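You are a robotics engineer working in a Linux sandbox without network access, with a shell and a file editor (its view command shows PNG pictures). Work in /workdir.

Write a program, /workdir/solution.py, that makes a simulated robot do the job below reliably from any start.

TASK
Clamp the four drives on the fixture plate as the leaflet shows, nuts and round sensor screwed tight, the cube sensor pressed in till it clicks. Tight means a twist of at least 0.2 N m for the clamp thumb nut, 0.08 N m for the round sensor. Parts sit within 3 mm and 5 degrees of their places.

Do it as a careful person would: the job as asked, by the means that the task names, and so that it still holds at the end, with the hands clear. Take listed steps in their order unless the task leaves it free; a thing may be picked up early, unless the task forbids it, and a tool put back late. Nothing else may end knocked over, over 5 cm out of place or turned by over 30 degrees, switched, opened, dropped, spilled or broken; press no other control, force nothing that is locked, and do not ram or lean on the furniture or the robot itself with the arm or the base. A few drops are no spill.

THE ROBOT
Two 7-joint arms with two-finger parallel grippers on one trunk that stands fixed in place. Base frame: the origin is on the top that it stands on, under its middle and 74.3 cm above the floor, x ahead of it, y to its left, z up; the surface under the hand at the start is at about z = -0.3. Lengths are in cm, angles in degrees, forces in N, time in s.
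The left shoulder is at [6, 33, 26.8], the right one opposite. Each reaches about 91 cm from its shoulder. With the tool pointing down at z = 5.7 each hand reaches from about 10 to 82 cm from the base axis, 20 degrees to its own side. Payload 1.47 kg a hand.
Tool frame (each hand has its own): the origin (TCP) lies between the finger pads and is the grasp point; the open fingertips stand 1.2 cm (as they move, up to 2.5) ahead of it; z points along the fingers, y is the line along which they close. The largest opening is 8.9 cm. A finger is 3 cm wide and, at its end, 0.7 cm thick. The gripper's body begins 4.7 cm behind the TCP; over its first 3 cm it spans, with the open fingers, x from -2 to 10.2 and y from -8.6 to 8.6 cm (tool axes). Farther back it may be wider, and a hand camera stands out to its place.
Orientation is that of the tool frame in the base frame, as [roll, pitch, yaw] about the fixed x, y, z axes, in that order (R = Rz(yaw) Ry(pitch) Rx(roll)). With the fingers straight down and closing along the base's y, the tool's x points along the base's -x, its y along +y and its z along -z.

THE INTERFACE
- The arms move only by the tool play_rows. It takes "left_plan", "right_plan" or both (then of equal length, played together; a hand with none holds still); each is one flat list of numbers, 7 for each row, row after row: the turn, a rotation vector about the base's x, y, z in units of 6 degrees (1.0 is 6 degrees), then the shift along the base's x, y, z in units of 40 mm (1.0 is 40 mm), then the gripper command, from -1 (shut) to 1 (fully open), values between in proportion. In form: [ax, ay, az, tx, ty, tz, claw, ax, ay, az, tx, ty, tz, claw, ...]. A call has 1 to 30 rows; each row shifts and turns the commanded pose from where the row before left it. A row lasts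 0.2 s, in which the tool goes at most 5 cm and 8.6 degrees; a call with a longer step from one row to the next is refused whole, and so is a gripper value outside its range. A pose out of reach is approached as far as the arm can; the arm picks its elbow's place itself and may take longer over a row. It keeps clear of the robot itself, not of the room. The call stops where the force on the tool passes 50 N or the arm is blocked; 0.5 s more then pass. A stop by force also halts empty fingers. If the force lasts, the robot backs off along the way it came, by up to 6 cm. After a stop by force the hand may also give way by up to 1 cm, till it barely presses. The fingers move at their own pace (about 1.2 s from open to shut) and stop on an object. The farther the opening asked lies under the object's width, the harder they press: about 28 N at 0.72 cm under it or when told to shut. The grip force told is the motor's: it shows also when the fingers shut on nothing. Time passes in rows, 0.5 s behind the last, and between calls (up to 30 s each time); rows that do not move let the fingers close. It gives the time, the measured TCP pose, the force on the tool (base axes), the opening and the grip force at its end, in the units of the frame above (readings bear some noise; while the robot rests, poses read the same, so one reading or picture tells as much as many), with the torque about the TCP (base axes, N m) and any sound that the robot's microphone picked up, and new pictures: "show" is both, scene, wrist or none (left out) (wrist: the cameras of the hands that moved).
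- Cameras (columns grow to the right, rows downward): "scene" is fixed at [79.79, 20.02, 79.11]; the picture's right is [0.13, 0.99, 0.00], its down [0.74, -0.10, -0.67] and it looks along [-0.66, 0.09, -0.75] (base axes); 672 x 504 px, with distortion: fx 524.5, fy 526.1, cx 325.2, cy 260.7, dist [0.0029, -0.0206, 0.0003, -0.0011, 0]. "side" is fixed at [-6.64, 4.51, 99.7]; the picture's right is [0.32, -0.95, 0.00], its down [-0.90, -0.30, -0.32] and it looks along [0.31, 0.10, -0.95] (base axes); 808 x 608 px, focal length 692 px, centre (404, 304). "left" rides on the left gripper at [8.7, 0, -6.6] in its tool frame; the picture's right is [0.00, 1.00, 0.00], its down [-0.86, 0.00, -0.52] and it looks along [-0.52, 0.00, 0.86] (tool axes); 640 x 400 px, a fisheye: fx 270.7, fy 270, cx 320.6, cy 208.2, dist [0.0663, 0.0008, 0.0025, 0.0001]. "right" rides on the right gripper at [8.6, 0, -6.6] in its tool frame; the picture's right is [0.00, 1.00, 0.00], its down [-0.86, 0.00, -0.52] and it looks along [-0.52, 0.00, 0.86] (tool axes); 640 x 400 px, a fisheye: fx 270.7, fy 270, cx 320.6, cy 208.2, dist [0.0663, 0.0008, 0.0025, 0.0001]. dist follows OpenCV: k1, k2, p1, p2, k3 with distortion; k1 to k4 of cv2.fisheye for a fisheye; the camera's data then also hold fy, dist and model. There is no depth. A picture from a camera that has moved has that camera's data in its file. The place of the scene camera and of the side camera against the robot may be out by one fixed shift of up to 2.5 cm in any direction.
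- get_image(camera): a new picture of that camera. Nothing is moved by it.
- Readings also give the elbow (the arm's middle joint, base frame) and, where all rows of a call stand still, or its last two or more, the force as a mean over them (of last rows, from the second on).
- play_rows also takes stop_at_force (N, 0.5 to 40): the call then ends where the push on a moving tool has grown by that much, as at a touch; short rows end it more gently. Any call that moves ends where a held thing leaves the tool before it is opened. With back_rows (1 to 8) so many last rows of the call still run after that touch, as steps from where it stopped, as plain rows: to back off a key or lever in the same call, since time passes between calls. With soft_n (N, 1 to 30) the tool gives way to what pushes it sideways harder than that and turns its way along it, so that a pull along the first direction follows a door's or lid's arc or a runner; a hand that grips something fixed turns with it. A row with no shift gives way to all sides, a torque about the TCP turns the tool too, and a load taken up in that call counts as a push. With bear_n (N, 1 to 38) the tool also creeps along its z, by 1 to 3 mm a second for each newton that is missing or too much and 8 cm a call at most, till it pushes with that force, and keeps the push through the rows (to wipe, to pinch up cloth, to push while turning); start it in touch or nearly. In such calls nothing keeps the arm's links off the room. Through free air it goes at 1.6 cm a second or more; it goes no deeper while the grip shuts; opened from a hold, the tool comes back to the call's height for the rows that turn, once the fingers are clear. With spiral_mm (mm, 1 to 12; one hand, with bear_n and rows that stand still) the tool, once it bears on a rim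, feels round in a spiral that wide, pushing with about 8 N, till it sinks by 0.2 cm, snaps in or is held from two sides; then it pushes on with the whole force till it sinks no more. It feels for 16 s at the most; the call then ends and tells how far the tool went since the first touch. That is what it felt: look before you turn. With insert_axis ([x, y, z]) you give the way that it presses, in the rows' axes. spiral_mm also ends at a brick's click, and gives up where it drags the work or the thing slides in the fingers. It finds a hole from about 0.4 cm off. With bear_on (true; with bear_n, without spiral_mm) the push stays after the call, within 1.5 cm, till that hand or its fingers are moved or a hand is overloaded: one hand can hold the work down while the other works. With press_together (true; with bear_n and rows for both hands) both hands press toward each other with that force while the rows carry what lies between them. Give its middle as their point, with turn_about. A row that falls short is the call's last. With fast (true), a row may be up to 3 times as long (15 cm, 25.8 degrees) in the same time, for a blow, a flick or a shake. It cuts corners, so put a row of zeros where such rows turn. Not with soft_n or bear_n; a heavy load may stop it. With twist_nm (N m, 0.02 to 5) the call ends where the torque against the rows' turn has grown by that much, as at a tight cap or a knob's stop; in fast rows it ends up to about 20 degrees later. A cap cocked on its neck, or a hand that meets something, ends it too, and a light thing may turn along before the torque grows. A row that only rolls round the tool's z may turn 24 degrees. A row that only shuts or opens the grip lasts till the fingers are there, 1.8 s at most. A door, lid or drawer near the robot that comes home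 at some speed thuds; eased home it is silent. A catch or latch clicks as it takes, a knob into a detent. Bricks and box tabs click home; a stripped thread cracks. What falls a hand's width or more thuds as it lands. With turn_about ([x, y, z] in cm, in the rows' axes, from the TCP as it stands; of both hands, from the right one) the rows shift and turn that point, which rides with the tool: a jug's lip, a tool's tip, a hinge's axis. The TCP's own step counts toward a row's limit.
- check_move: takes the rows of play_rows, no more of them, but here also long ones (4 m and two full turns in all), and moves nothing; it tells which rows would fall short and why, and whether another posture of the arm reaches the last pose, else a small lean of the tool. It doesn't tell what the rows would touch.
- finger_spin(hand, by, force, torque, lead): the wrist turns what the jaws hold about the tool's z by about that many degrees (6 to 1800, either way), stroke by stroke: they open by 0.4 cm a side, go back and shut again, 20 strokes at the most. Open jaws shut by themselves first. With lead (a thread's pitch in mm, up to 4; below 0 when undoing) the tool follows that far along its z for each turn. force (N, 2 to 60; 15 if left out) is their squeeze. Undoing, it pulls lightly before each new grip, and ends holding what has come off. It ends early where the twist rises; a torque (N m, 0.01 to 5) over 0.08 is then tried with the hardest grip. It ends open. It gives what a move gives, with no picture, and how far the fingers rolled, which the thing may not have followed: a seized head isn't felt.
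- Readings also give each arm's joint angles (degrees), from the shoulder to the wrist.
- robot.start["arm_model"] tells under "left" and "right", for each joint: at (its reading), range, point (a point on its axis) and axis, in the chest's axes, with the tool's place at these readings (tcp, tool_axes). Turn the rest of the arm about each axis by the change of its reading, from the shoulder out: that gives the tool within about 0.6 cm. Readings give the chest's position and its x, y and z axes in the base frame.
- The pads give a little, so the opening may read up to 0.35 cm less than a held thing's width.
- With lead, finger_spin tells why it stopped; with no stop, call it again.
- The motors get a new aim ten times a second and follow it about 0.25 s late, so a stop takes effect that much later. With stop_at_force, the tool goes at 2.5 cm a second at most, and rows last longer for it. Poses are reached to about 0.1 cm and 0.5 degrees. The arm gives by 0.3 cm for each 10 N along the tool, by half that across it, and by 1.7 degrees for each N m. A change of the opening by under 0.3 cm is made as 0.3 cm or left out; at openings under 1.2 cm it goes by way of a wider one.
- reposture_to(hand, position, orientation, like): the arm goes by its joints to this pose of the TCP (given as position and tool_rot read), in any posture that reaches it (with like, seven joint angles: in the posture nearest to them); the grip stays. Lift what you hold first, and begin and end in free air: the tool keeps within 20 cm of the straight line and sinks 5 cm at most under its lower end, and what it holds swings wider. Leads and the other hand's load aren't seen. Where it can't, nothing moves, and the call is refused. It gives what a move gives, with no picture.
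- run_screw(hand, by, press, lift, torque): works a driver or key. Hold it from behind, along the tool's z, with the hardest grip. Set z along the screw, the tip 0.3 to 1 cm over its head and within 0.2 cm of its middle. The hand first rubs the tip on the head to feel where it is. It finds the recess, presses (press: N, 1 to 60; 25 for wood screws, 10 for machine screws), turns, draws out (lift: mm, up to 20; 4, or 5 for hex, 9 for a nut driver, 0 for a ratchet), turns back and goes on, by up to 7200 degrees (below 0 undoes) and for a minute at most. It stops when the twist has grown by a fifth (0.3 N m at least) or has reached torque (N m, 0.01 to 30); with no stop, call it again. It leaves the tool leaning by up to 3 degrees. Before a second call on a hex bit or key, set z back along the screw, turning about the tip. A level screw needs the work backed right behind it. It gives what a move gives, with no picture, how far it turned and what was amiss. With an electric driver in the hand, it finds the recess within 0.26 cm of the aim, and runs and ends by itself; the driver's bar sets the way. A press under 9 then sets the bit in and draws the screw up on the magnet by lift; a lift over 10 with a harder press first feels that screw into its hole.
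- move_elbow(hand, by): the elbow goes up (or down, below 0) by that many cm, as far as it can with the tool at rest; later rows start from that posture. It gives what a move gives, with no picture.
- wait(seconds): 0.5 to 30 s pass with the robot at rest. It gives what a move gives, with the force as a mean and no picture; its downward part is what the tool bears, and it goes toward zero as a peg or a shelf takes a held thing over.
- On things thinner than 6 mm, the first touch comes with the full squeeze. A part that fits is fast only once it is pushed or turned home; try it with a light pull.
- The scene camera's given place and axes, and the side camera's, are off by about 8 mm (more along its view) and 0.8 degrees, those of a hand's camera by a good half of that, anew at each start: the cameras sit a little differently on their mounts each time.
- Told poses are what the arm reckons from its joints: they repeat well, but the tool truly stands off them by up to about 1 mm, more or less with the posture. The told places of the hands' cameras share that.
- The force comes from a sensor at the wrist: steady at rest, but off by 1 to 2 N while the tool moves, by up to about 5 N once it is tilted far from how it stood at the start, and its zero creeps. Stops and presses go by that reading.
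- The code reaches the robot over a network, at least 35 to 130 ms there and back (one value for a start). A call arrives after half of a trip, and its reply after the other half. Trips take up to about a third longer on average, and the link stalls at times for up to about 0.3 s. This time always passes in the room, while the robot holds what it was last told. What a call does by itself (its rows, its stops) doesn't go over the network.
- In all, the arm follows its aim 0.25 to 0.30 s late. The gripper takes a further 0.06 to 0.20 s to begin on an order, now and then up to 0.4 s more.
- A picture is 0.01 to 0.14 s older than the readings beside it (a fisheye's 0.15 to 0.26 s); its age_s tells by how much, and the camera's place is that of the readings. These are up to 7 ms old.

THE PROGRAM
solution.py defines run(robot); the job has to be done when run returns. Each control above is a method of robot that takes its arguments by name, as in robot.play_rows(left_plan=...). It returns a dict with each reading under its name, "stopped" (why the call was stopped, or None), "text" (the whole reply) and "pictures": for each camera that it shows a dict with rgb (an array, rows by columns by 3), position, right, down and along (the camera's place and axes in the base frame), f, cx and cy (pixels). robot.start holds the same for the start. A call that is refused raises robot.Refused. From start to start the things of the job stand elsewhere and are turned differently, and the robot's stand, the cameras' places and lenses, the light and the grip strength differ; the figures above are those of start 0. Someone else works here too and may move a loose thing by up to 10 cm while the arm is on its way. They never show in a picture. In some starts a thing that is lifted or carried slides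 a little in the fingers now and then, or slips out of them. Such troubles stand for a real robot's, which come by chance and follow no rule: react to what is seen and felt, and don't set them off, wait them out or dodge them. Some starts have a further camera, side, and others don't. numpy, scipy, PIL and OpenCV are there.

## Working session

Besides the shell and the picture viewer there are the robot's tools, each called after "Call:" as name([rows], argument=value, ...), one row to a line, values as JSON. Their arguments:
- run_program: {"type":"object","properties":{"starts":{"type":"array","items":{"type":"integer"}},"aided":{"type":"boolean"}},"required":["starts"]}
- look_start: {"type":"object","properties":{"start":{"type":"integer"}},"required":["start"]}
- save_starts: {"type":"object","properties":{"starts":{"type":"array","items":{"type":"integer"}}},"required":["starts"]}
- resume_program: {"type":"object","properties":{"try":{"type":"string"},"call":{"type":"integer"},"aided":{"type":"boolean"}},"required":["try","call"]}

Start 0 reads:
time_s: 0.0
left_position: [35.5, 53.33, 34.18]
left_tool_rot: [180.0, -0.1, -180.0]
left_wrist_force: [0.0, 0.0, 0.0]
left_wrist_torque: [0.0, 0.0, 0.0]
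left_gripper_width: 8.88
left_gripper_force: 0.1
left_joint angles: [-61.0, -25.1, 20.7, 120.8, 8.7, 83.1, 136.8]
left_elbow: [3.69, 25.1, 55.41]
right_position: [31.89, 3.35, 36.84]
right_tool_rot: [-180.0, 0.0, -180.0]
right_wrist_force: [0.0, 0.0, 0.0]
right_wrist_torque: [0.0, 0.0, 0.0]
right_gripper_width: 8.88
right_gripper_force: 0.0
right_joint angles: [48.0, -5.8, 6.2, 100.3, 0.6, 85.5, -125.9]
right_elbow: [7.1, -31.0, 56.51]
chest position: [-0.02, -0.0, 26.8]
chest axes: [[1.0, -0.0002, 0.0], [0.0002, 1.0, 0.0], [0.0, 0.0, 1.0]]
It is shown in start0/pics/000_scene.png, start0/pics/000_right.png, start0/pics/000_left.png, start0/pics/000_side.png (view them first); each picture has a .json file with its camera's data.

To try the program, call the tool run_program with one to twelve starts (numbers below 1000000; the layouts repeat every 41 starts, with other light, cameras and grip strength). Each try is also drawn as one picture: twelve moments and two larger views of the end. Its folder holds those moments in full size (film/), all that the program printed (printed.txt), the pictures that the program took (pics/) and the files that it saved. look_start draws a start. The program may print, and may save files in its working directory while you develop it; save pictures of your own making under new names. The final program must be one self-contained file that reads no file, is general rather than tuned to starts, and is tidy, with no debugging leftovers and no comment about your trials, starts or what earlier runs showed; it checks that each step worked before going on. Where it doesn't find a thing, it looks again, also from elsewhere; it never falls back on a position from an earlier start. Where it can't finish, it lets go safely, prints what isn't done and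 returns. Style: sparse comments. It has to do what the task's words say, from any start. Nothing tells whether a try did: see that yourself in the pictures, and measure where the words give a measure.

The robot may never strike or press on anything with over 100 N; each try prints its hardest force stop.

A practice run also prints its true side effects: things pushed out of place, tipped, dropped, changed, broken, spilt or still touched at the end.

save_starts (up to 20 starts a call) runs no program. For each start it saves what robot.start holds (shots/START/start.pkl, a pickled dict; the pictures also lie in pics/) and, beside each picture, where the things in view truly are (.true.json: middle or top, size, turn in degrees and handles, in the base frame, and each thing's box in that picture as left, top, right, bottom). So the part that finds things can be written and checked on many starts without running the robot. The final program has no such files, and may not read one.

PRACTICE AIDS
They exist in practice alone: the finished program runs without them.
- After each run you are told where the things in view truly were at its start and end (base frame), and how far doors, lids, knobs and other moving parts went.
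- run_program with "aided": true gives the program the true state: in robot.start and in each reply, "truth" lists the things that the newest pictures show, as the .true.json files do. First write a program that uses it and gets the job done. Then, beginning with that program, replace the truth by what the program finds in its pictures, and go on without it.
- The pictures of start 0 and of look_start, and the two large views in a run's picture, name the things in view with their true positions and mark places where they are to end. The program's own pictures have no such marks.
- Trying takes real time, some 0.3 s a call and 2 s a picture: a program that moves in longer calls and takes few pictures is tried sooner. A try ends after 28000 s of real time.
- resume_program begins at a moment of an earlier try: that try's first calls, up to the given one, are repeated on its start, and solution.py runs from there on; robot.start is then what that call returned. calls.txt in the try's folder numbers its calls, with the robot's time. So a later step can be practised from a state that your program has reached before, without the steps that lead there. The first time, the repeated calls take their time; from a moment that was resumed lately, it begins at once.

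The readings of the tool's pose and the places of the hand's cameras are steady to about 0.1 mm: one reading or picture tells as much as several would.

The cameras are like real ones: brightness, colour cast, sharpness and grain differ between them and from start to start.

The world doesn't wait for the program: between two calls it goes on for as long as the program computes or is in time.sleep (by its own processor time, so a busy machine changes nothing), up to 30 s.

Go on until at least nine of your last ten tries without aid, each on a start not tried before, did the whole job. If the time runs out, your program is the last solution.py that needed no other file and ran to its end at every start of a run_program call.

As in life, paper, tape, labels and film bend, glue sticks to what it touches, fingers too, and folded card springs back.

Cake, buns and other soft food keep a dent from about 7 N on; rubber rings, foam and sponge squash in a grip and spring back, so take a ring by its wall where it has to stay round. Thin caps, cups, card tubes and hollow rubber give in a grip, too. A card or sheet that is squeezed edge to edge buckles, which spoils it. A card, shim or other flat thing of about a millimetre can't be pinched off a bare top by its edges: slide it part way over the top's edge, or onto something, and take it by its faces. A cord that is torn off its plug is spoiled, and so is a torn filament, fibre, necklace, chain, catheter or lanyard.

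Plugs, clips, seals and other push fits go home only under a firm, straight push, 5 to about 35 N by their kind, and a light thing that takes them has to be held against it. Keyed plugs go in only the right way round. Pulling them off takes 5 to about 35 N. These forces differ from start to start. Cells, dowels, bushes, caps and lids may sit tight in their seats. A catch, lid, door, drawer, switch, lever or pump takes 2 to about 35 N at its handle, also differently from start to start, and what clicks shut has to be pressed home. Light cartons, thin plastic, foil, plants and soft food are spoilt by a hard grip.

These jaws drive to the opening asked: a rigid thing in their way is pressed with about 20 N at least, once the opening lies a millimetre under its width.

```bash
cd /workdir && ls -laR . | head -60 && cat start0/pics/*.json; nproc; free -g; python3 -c "import cv2, scipy, numpy; print(cv2.__version__, scipy.__version__, numpy.__version__)"
```

```text
.:
total 16
drwxr-xr-x  4 agent agent 4096 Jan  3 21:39 .
drwxr-xr-x 22 root  root  4096 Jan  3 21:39 ..
drwxr-xr-x  2 agent agent 4096 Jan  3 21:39 pics
drwxr-xr-x  3 agent agent 4096 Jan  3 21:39 start0

./pics:
total 8
drwxr-xr-x 2 agent agent 4096 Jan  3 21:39 .
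drwxr-xr-x 4 agent agent 4096 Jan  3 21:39 ..

./start0:
total 12
drwxr-xr-x 3 agent agent 4096 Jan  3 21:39 .
drwxr-xr-x 4 agent agent 4096 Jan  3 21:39 ..
drwxr-xr-x 2 agent agent 4096 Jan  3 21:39 pics

./start0/pics:
total 2052
drwxr-xr-x 2 agent agent   4096 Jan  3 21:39 .
drwxr-xr-x 3 agent agent   4096 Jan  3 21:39 ..
-rw-r--r-- 1 agent agent    266 Jan  1  1970 000_left.json
-rw-r--r-- 1 agent agent 375254 Jan  1  1970 000_left.png
-rw-r--r-- 1 agent agent    266 Jan  1  1970 000_right.json
-rw-r--r-- 1 agent agent 398925 Jan  1  1970 000_right.png
-rw-r--r-- 1 agent agent    273 Jan  1  1970 000_scene.json
-rw-r--r-- 1 agent agent 543949 Jan  1  1970 000_scene.png
-rw-r--r-- 1 agent agent    192 Jan  1  1970 000_side.json
-rw-r--r-- 1 agent agent 753133 Jan  1  1970 000_side.png
{"position": [26.88, 53.41, 40.62], "right": [-0.001, 1.0, 0.0009], "down": [0.8571, 0.0004, 0.5152], "along": [0.5152, 0.0012, -0.8571], "f": 270.7, "cx": 320.6, "cy": 208.2, "fy": 270.0, "dist": [0.0663, 0.0008, 0.0025, 0.0001], "model": "fisheye", "age_s": 0.173}{"position": [23.29, 3.34, 43.29], "right": [-0.0006, 1.0, 0.0004], "down": [0.8564, 0.0002, 0.5164], "along": [0.5164, 0.0006, -0.8564], "f": 270.7, "cx": 320.6, "cy": 208.2, "fy": 270.0, "dist": [0.0663, 0.0008, 0.0025, 0.0001], "model": "fisheye", "age_s": 0.232}{"position": [79.79, 20.02, 79.11], "right": [0.1299, 0.9915, 0.0], "down": [0.7391, -0.0968, -0.6666], "along": [-0.6609, 0.0866, -0.7454], "f": 524.5, "cx": 325.2, "cy": 260.7, "fy": 526.1, "dist": [0.0029, -0.0206, 0.0003, -0.0011, 0], "model": "radial", "age_s": 0.065}{"position": [-6.64, 4.51, 99.7], "right": [0.3166, -0.9486, 0.0], "down": [-0.8974, -0.2995, -0.3239], "along": [0.3072, 0.1025, -0.9461], "f": 691.8, "cx": 404.0, "cy": 304.0, "age_s": 0.09}2
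               total        used        free      shared  buff/cache   available
Mem:               3           0           3           0           0           3
Swap:              0           0           0
4.12.0 1.16.1 2.3.5
```

View /workdir/start0/pics/000_scene.png

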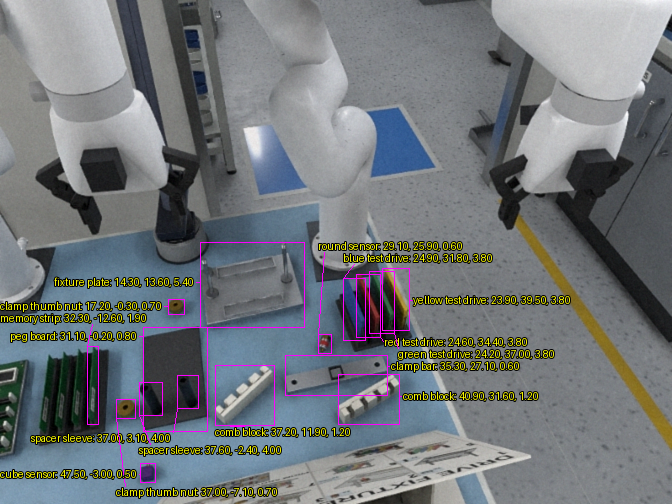

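View /workdir/start0/pics/000_right.png

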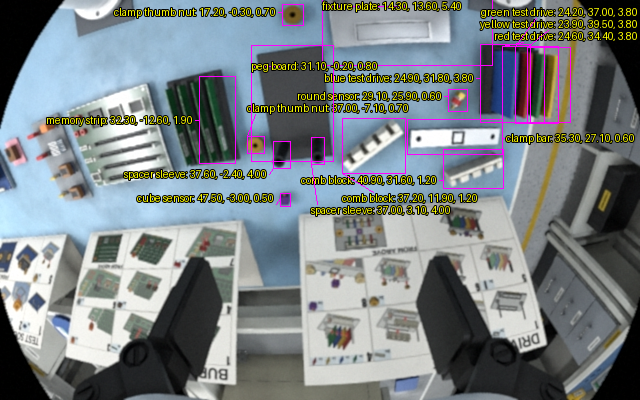

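View /workdir/start0/pics/000_left.png

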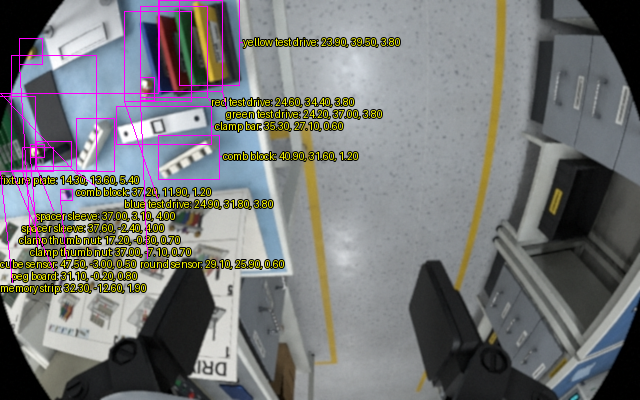

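View /workdir/start0/pics/000_side.png

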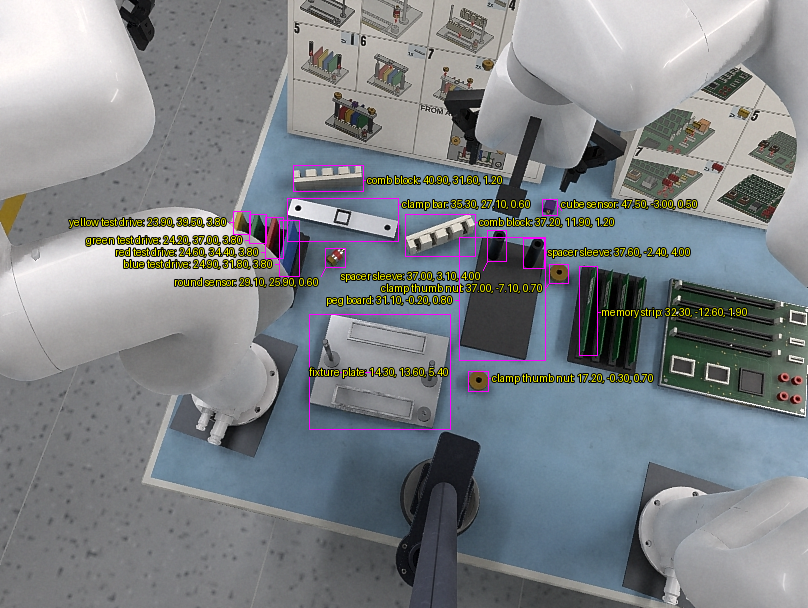

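Call:
save_starts(starts=[0,1,2,3,4,5,6,7,8,9,10,11,12,13,14,15,16,17,18,19])

```text
shots/0: start.pkl, pics/000_scene.true.json, pics/000_right.true.json, pics/000_left.true.json, pics/000_side.true.json
shots/1: start.pkl, pics/000_scene.true.json, pics/000_right.true.json, pics/000_left.true.json, pics/000_side.true.json
shots/2: start.pkl, pics/000_scene.true.json, pics/000_right.true.json, pics/000_left.true.json, pics/000_side.true.json
shots/3: start.pkl, pics/000_scene.true.json, pics/000_right.true.json, pics/000_left.true.json, pics/000_side.true.json
shots/4: start.pkl, pics/000_scene.true.json, pics/000_right.true.json, pics/000_left.true.json, pics/000_side.true.json
shots/5: start.pkl, pics/000_scene.true.json, pics/000_right.true.json, pics/000_left.true.json, pics/000_side.true.json
shots/6: start.pkl, pics/000_scene.true.json, pics/000_right.true.json, pics/000_left.true.json, pics/000_side.true.json
shots/7: start.pkl, pics/000_scene.true.json, pics/000_right.true.json, pics/000_left.true.json, pics/000_side.true.json
shots/8: start.pkl, pics/000_scene.true.json, pics/000_right.true.json, pics/000_left.true.json, pics/000_side.true.json
shots/9: start.pkl, pics/000_scene.true.json, pics/000_right.true.json, pics/000_left.true.json, pics/000_side.true.json
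shots/10: start.pkl, pics/000_scene.true.json, pics/000_right.true.json, pics/000_left.true.json, pics/000_side.true.json
shots/11: start.pkl, pics/000_scene.true.json, pics/000_right.true.json, pics/000_left.true.json, pics/000_side.true.json
shots/12: start.pkl, pics/000_scene.true.json, pics/000_right.true.json, pics/000_left.true.json, pics/000_side.true.json
shots/13: start.pkl, pics/000_scene.true.json, pics/000_right.true.json, pics/000_left.true.json, pics/000_side.true.json
shots/14: start.pkl, pics/000_scene.true.json, pics/000_right.true.json, pics/000_left.true.json, pics/000_side.true.json
shots/15: start.pkl, pics/000_scene.true.json, pics/000_right.true.json, pics/000_left.true.json, pics/000_side.true.json
shots/16: start.pkl, pics/000_scene.true.json, pics/000_right.true.json, pics/000_left.true.json, pics/000_side.true.json
shots/17: start.pkl, pics/000_scene.true.json, pics/000_right.true.json, pics/000_left.true.json, pics/000_side.true.json
shots/18: start.pkl, pics/000_scene.true.json, pics/000_right.true.json, pics/000_left.true.json, pics/000_side.true.json
shots/19: start.pkl, pics/000_scene.true.json, pics/000_right.true.json, pics/000_left.true.json, pics/000_side.true.json
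```

Call:
save_starts(starts=[20,21,22,23,24,25,26,27,28,29,30,31,32,33,34,35,36,37,38,39])

```text
shots/20: start.pkl, pics/000_scene.true.json, pics/000_right.true.json, pics/000_left.true.json, pics/000_side.true.json
shots/21: start.pkl, pics/000_scene.true.json, pics/000_right.true.json, pics/000_left.true.json, pics/000_side.true.json
shots/22: start.pkl, pics/000_scene.true.json, pics/000_right.true.json, pics/000_left.true.json, pics/000_side.true.json
shots/23: start.pkl, pics/000_scene.true.json, pics/000_right.true.json, pics/000_left.true.json, pics/000_side.true.json
shots/24: start.pkl, pics/000_scene.true.json, pics/000_right.true.json, pics/000_left.true.json, pics/000_side.true.json
shots/25: start.pkl, pics/000_scene.true.json, pics/000_right.true.json, pics/000_left.true.json, pics/000_side.true.json
shots/26: start.pkl, pics/000_scene.true.json, pics/000_right.true.json, pics/000_left.true.json, pics/000_side.true.json
shots/27: start.pkl, pics/000_scene.true.json, pics/000_right.true.json, pics/000_left.true.json, pics/000_side.true.json
shots/28: start.pkl, pics/000_scene.true.json, pics/000_right.true.json, pics/000_left.true.json, pics/000_side.true.json
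shots/29: start.pkl, pics/000_scene.true.json, pics/000_right.true.json, pics/000_left.true.json, pics/000_side.true.json
shots/30: start.pkl, pics/000_scene.true.json, pics/000_right.true.json, pics/000_left.true.json, pics/000_side.true.json
shots/31: start.pkl, pics/000_scene.true.json, pics/000_right.true.json, pics/000_left.true.json, pics/000_side.true.json
shots/32: start.pkl, pics/000_scene.true.json, pics/000_right.true.json, pics/000_left.true.json, pics/000_side.true.json
shots/33: start.pkl, pics/000_scene.true.json, pics/000_right.true.json, pics/000_left.true.json, pics/000_side.true.json
shots/34: start.pkl, pics/000_scene.true.json, pics/000_right.true.json, pics/000_left.true.json, pics/000_side.true.json
shots/35: start.pkl, pics/000_scene.true.json, pics/000_right.true.json, pics/000_left.true.json, pics/000_side.true.json
shots/36: start.pkl, pics/000_scene.true.json, pics/000_right.true.json, pics/000_left.true.json, pics/000_side.true.json
shots/37: start.pkl, pics/000_scene.true.json, pics/000_right.true.json, pics/000_left.true.json, pics/000_side.true.json
shots/38: start.pkl, pics/000_scene.true.json, pics/000_right.true.json, pics/000_left.true.json, pics/000_side.true.json
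shots/39: start.pkl, pics/000_scene.true.json, pics/000_right.true.json, pics/000_left.true.json, pics/000_side.true.json
```

```bash
cd /workdir && ls -la shots/0 shots/0/pics; cat shots/0/pics/000_side.true.json; python3 -c "
import pickle
s=pickle.load(open('shots/0/start.pkl','rb'))
for k,v in s.items():
    if k!='pictures': print(k,v)
for k,v in s['pictures'].items():
    print(k,{a:b for a,b in v.items() if a!='rgb'})
"
```

```text
shots/0:
total 3952
drwxr-xr-x  3 agent agent    4096 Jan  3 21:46 .
drwxr-xr-x 42 agent agent    4096 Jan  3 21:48 ..
drwxr-xr-x  2 agent agent    4096 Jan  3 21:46 pics
-rw-r--r--  1 agent agent 4031219 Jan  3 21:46 start.pkl

shots/0/pics:
total 2032
drwxr-xr-x 2 agent agent   4096 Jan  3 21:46 .
drwxr-xr-x 3 agent agent   4096 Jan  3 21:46 ..
-rw-r--r-- 1 agent agent    266 Jan  1  1970 000_left.json
-rw-r--r-- 1 agent agent 353334 Jan  1  1970 000_left.png
-rw-r--r-- 1 agent agent   2591 Jan  1  1970 000_left.true.json
-rw-r--r-- 1 agent agent    266 Jan  1  1970 000_right.json
-rw-r--r-- 1 agent agent 379014 Jan  1  1970 000_right.png
-rw-r--r-- 1 agent agent   2610 Jan  1  1970 000_right.true.json
-rw-r--r-- 1 agent agent    273 Jan  1  1970 000_scene.json
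-rw-r--r-- 1 agent agent 544297 Jan  1  1970 000_scene.png
-rw-r--r-- 1 agent agent   2619 Jan  1  1970 000_scene.true.json
-rw-r--r-- 1 agent agent    192 Jan  1  1970 000_side.json
-rw-r--r-- 1 agent agent 755488 Jan  1  1970 000_side.png
-rw-r--r-- 1 agent agent   2621 Jan  1  1970 000_side.true.json
{"time_s": 0.0, "things": [{"name": "fixture plate", "centre": [14.3, 13.6, 5.4], "size": [18.0, 13.6, 11.2], "yaw": -83.0, "tilt": 0, "foot_top_z": [-0.3, 11.0], "box": [309, 314, 450, 429]}, {"name": "comb block", "centre": [40.9, 31.6, 1.2], "size": [10.6, 2.0, 3.0], "yaw": -66.0, "tilt": 0, "foot_top_z": [-0.3, 2.7], "box": [293, 165, 363, 191]}, {"name": "comb block", "centre": [37.2, 11.9, 1.2], "size": [10.6, 2.0, 3.0], "yaw": 130.0, "tilt": 0, "foot_top_z": [-0.3, 2.7], "box": [405, 214, 475, 256]}, {"name": "red test drive", "centre": [24.6, 34.4, 3.8], "size": [0.7, 10.0, 7.0], "yaw": -82.0, "tilt": 0, "foot_top_z": [0.3, 7.3], "box": [265, 217, 283, 258]}, {"name": "yellow test drive", "centre": [23.9, 39.5, 3.8], "size": [0.7, 10.0, 7.0], "yaw": -82.0, "tilt": 0, "foot_top_z": [0.3, 7.3], "box": [233, 211, 250, 234]}, {"name": "blue test drive", "centre": [24.9, 31.8, 3.8], "size": [0.7, 10.0, 7.0], "yaw": -82.0, "tilt": 0, "foot_top_z": [0.3, 7.3], "box": [279, 220, 299, 276]}, {"name": "green test drive", "centre": [24.2, 37.0, 3.8], "size": [0.7, 10.0, 7.0], "yaw": -82.0, "tilt": 0, "foot_top_z": [0.3, 7.3], "box": [249, 214, 266, 243]}, {"name": "spacer sleeve", "centre": [37.0, 3.1, 4.0], "size": [1.8, 1.8, 7.3], "yaw": -85.0, "tilt": 0, "foot_top_z": [0.3, 7.7], "box": [487, 230, 506, 261]}, {"name": "spacer sleeve", "centre": [37.6, -2.4, 4.0], "size": [1.8, 1.8, 7.3], "yaw": -85.0, "tilt": 0, "foot_top_z": [0.3, 7.7], "box": [523, 238, 544, 268]}, {"name":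 "clamp bar", "centre": [35.3, 27.1, 0.6], "size": [17.2, 3.0, 1.6], "yaw": -85.0, "tilt": 0, "foot_top_z": [-0.3, 1.4], "box": [287, 198, 398, 241]}, {"name": "clamp thumb nut", "centre": [17.2, -0.3, 0.7], "size": [2.7, 2.7, 1.9], "yaw": 52.0, "tilt": 0, "foot_top_z": [-0.3, 1.6], "box": [468, 371, 488, 391]}, {"name": "clamp thumb nut", "centre": [37.0, -7.1, 0.7], "size": [2.7, 2.7, 1.9], "yaw": 153.0, "tilt": 0, "foot_top_z": [-0.3, 1.6], "box": [549, 264, 568, 283]}, {"name": "round sensor", "centre": [29.1, 25.9, 0.6], "size": [1.9, 1.9, 3.1], "yaw": 59.0, "tilt": 93, "foot_top_z": [-0.7, 1.9], "box": [325, 248, 345, 267]}, {"name": "cube sensor", "centre": [47.5, -3.0, 0.5], "size": [1.6, 1.6, 2.2], "yaw": -179.0, "tilt": 90, "foot_top_z": [-0.3, 1.3], "box": [542, 199, 557, 215]}, {"name": "peg board", "centre": [31.1, -0.2, 0.8], "size": [10.0, 18.0, 2.2], "yaw": -85.0, "tilt": 0, "foot_top_z": [-0.3, 1.9], "box": [459, 237, 545, 360]}, {"name": "memory strip", "centre": [32.3, -12.6, 1.9], "size": [13.3, 0.3, 3.1], "yaw": 5.0, "tilt": 2, "foot_top_z": [0.3, 3.4], "box": [579, 266, 597, 355]}]}stopped None
text time_s: 0.0
left_position: [35.5, 53.33, 34.18]
left_tool_rot: [180.0, -0.1, -180.0]
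left_wrist_force: [0.0, 0.0, 0.0]
left_wrist_torque: [0.0, 0.0, 0.0]
left_gripper_width: 8.88
left_gripper_force: 0.1
left_joint angles: [-61.0, -25.1, 20.7, 120.8, 8.7, 83.1, 136.8]
left_elbow: [3.69, 25.1, 55.41]
right_position: [31.89, 3.35, 36.84]
right_tool_rot: [-180.0, 0.0, -180.0]
right_wrist_force: [0.0, 0.0, 0.0]
right_wrist_torque: [0.0, 0.0, 0.0]
right_gripper_width: 8.88
right_gripper_force: 0.0
right_joint angles: [48.0, -5.8, 6.2, 100.3, 0.6, 85.5, -125.9]
right_elbow: [7.1, -31.0, 56.51]
chest position: [-0.02, -0.0, 26.8]
chest axes: [[1.0, -0.0002, 0.0], [0.0002, 1.0, 0.0], [0.0, 0.0, 1.0]]
time_s 0.0
left_position [35.5, 53.33, 34.18]
left_tool_rot [180.0, -0.1, -180.0]
left_wrist_force [0.0, 0.0, 0.0]
left_wrist_torque [0.0, 0.0, 0.0]
left_gripper_width 8.88
left_gripper_force 0.1
left_joint angles [-61.0, -25.1, 20.7, 120.8, 8.7, 83.1, 136.8]
left_elbow [3.69, 25.1, 55.41]
right_position [31.89, 3.35, 36.84]
right_tool_rot [-180.0, 0.0, -180.0]
right_wrist_force [0.0, 0.0, 0.0]
right_wrist_torque [0.0, 0.0, 0.0]
right_gripper_width 8.88
right_gripper_force 0.0
right_joint angles [48.0, -5.8, 6.2, 100.3, 0.6, 85.5, -125.9]
right_elbow [7.1, -31.0, 56.51]
chest position [-0.02, -0.0, 26.8]
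chest axes [[1.0, -0.0002, 0.0], [0.0002, 1.0, 0.0], [0.0, 0.0, 1.0]]
arm_model {'left': {'at': [-61.02, -25.15, 20.69, 120.77, 8.68, 83.08, 136.8], 'range': [[-175.0, 175.0], [-116.0, 118.0], [-175.0, 175.0], [-3.0, 181.0], [-175.0, 175.0], [-95.0, 178.0], [-175.0, 175.0]], 'point': [[6.0, 33.0, 0.0], [6.0, 33.0, 0.0], [-0.03, 22.11, 26.53], [3.74, 25.1, 28.61], [30.0, 48.16, 32.06], [30.0, 48.16, 32.06], [35.53, 53.36, 22.35]], 'axis': [[0.0, 0.0, -1.0], [-0.8748, 0.4846, 0.0], [0.2059, 0.3717, -0.9052], [-0.6634, 0.7331, 0.1501], [-0.7235, -0.6796, 0.1215], [-0.6846, 0.7289, 0.0004], [0.0011, 0.0004, 1.0]], 'slides': [False, False, False, False, False, False, False], 'tcp': [35.52, 53.35, 7.37], 'tool_axes': [[-1.0, -0.0001, 0.0011], [-0.0001, 1.0, -0.0004], [-0.0011, -0.0004, -1.0]]}, 'right': {'at': [47.99, -5.82, 6.16, 100.3, 0.57, 85.5, -125.91], 'range': [[-175.0, 175.0], [-116.0, 118.0], [-175.0, 175.0], [-3.0, 181.0], [-175.0, 175.0], [-95.0, 178.0], [-175.0, 175.0]], 'point': [[6.0, -33.0, 0.0], [6.0, -33.0, 0.0], [4.01, -35.21, 29.15], [7.07, -30.97, 29.68], [27.4, -2.78, 34.71], [27.4, -2.78, 34.71], [31.86, 3.36, 25.01]], 'axis': [[0.0, 0.0, 1.0], [-0.743, 0.6693, 0.0], [-0.0679, -0.0754, 0.9948], [-0.8101, 0.5861, -0.0109], [0.585, 0.8072, -0.0787], [-0.8097, 0.5868, -0.001], [0.0007, -0.0007, -1.0]], 'slides': [False, False, False, False, False, False, False], 'tcp': [31.87, 3.35, 10.03], 'tool_axes': [[-1.0, 0.0004, -0.0007], [0.0004, 1.0, -0.0007], [0.0007, -0.0007, -1.0]]}}
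scene {'position': array([79.79, 20.02, 79.11]), 'right': array([0.1299, 0.9915, 0.    ]), 'down': array([ 0.7391, -0.0968, -0.6666]), 'along': array([-0.6609,  0.0866, -0.7454]), 'f': 524.5, 'cx': 325.2, 'cy': 260.7, 'fy': 526.1, 'dist': array([ 0.0029, -0.0206,  0.0003, -0.0011,  0.    ]), 'model': 'radial', 'age_s': 0.065}
right {'position': array([23.29,  3.34, 43.29]), 'right': array([-6.e-04,  1.e+00,  4.e-04]), 'down': array([8.564e-01, 2.000e-04, 5.164e-01]), 'along': array([ 5.164e-01,  6.000e-04, -8.564e-01]), 'f': 270.7, 'cx': 320.6, 'cy': 208.2, 'fy': 270.0, 'dist': array([0.0663, 0.0008, 0.0025, 0.0001]), 'model': 'fisheye', 'age_s': 0.232}
left {'position': array([26.88, 53.41, 40.62]), 'right': array([-1.e-03,  1.e+00,  9.e-04]), 'down': array([8.571e-01, 4.000e-04, 5.152e-01]), 'along': array([ 0.5152,  0.0012, -0.8571]), 'f': 270.7, 'cx': 320.6, 'cy': 208.2, 'fy': 270.0, 'dist': array([0.0663, 0.0008, 0.0025, 0.0001]), 'model': 'fisheye', 'age_s': 0.173}
side {'position': array([-6.64,  4.51, 99.7 ]), 'right': array([ 0.3166, -0.9486,  0.    ]), 'down': array([-0.8974, -0.2995, -0.3239]), 'along': array([ 0.3072,  0.1025, -0.9461]), 'f': 691.8, 'cx': 404.0, 'cy': 304.0, 'age_s': 0.09}
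```

Call:
save_starts(starts=[40,41,82])

```text
shots/40: start.pkl, pics/000_scene.true.json, pics/000_right.true.json, pics/000_left.true.json, pics/000_side.true.json
shots/41: start.pkl, pics/000_scene.true.json, pics/000_right.true.json, pics/000_left.true.json, pics/000_side.true.json
shots/82: start.pkl, pics/000_scene.true.json, pics/000_right.true.json, pics/000_left.true.json, pics/000_side.true.json
```

```bash
cd /workdir && mkdir -p v && cat > mont.py <<'E'
import sys, cv2, numpy as np
def mont(files,out,cols=3,w=None,labels=None):
    ims=[cv2.imread(f) if isinstance(f,str) else f for f in files]
    if w: ims=[cv2.resize(i,(w,int(i.shape[0]*w/i.shape[1])),interpolation=cv2.INTER_AREA if w<i.shape[1] else cv2.INTER_CUBIC) for i in ims]
    H=max(i.shape[0] for i in ims);W=max(i.shape[1] for i in ims)
    rows=(len(ims)+cols-1)//cols
    o=np.zeros((rows*H,cols*W,3),np.uint8)
    for k,i in enumerate(ims):
        i=i.copy()
        if labels: cv2.putText(i,str(labels[k]),(3,14),0,0.5,(0,0,255),1)
        o[k//cols*H:k//cols*H+i.shape[0],k%cols*W:k%cols*W+i.shape[1]]=i
    cv2.imwrite(out,o)
if __name__=='__main__':
    mont(sys.argv[4:],sys.argv[1],int(sys.argv[2]),int(sys.argv[3]) or None,[f[-24:] for f in sys.argv[4:]])
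E
python3 mont.py v/a.png 3 640 shots/{1,2,3,4,5,6,7,8,9}/pics/000_side.png
python3 -c "
import cv2
i=cv2.imread('shots/0/pics/000_side.png')
cv2.imwrite('v/b.png',cv2.resize(i[0:440,220:620],None,fx=3.2,fy=3.2,interpolation=cv2.INTER_CUBIC))"
```

```text
(no output)
```

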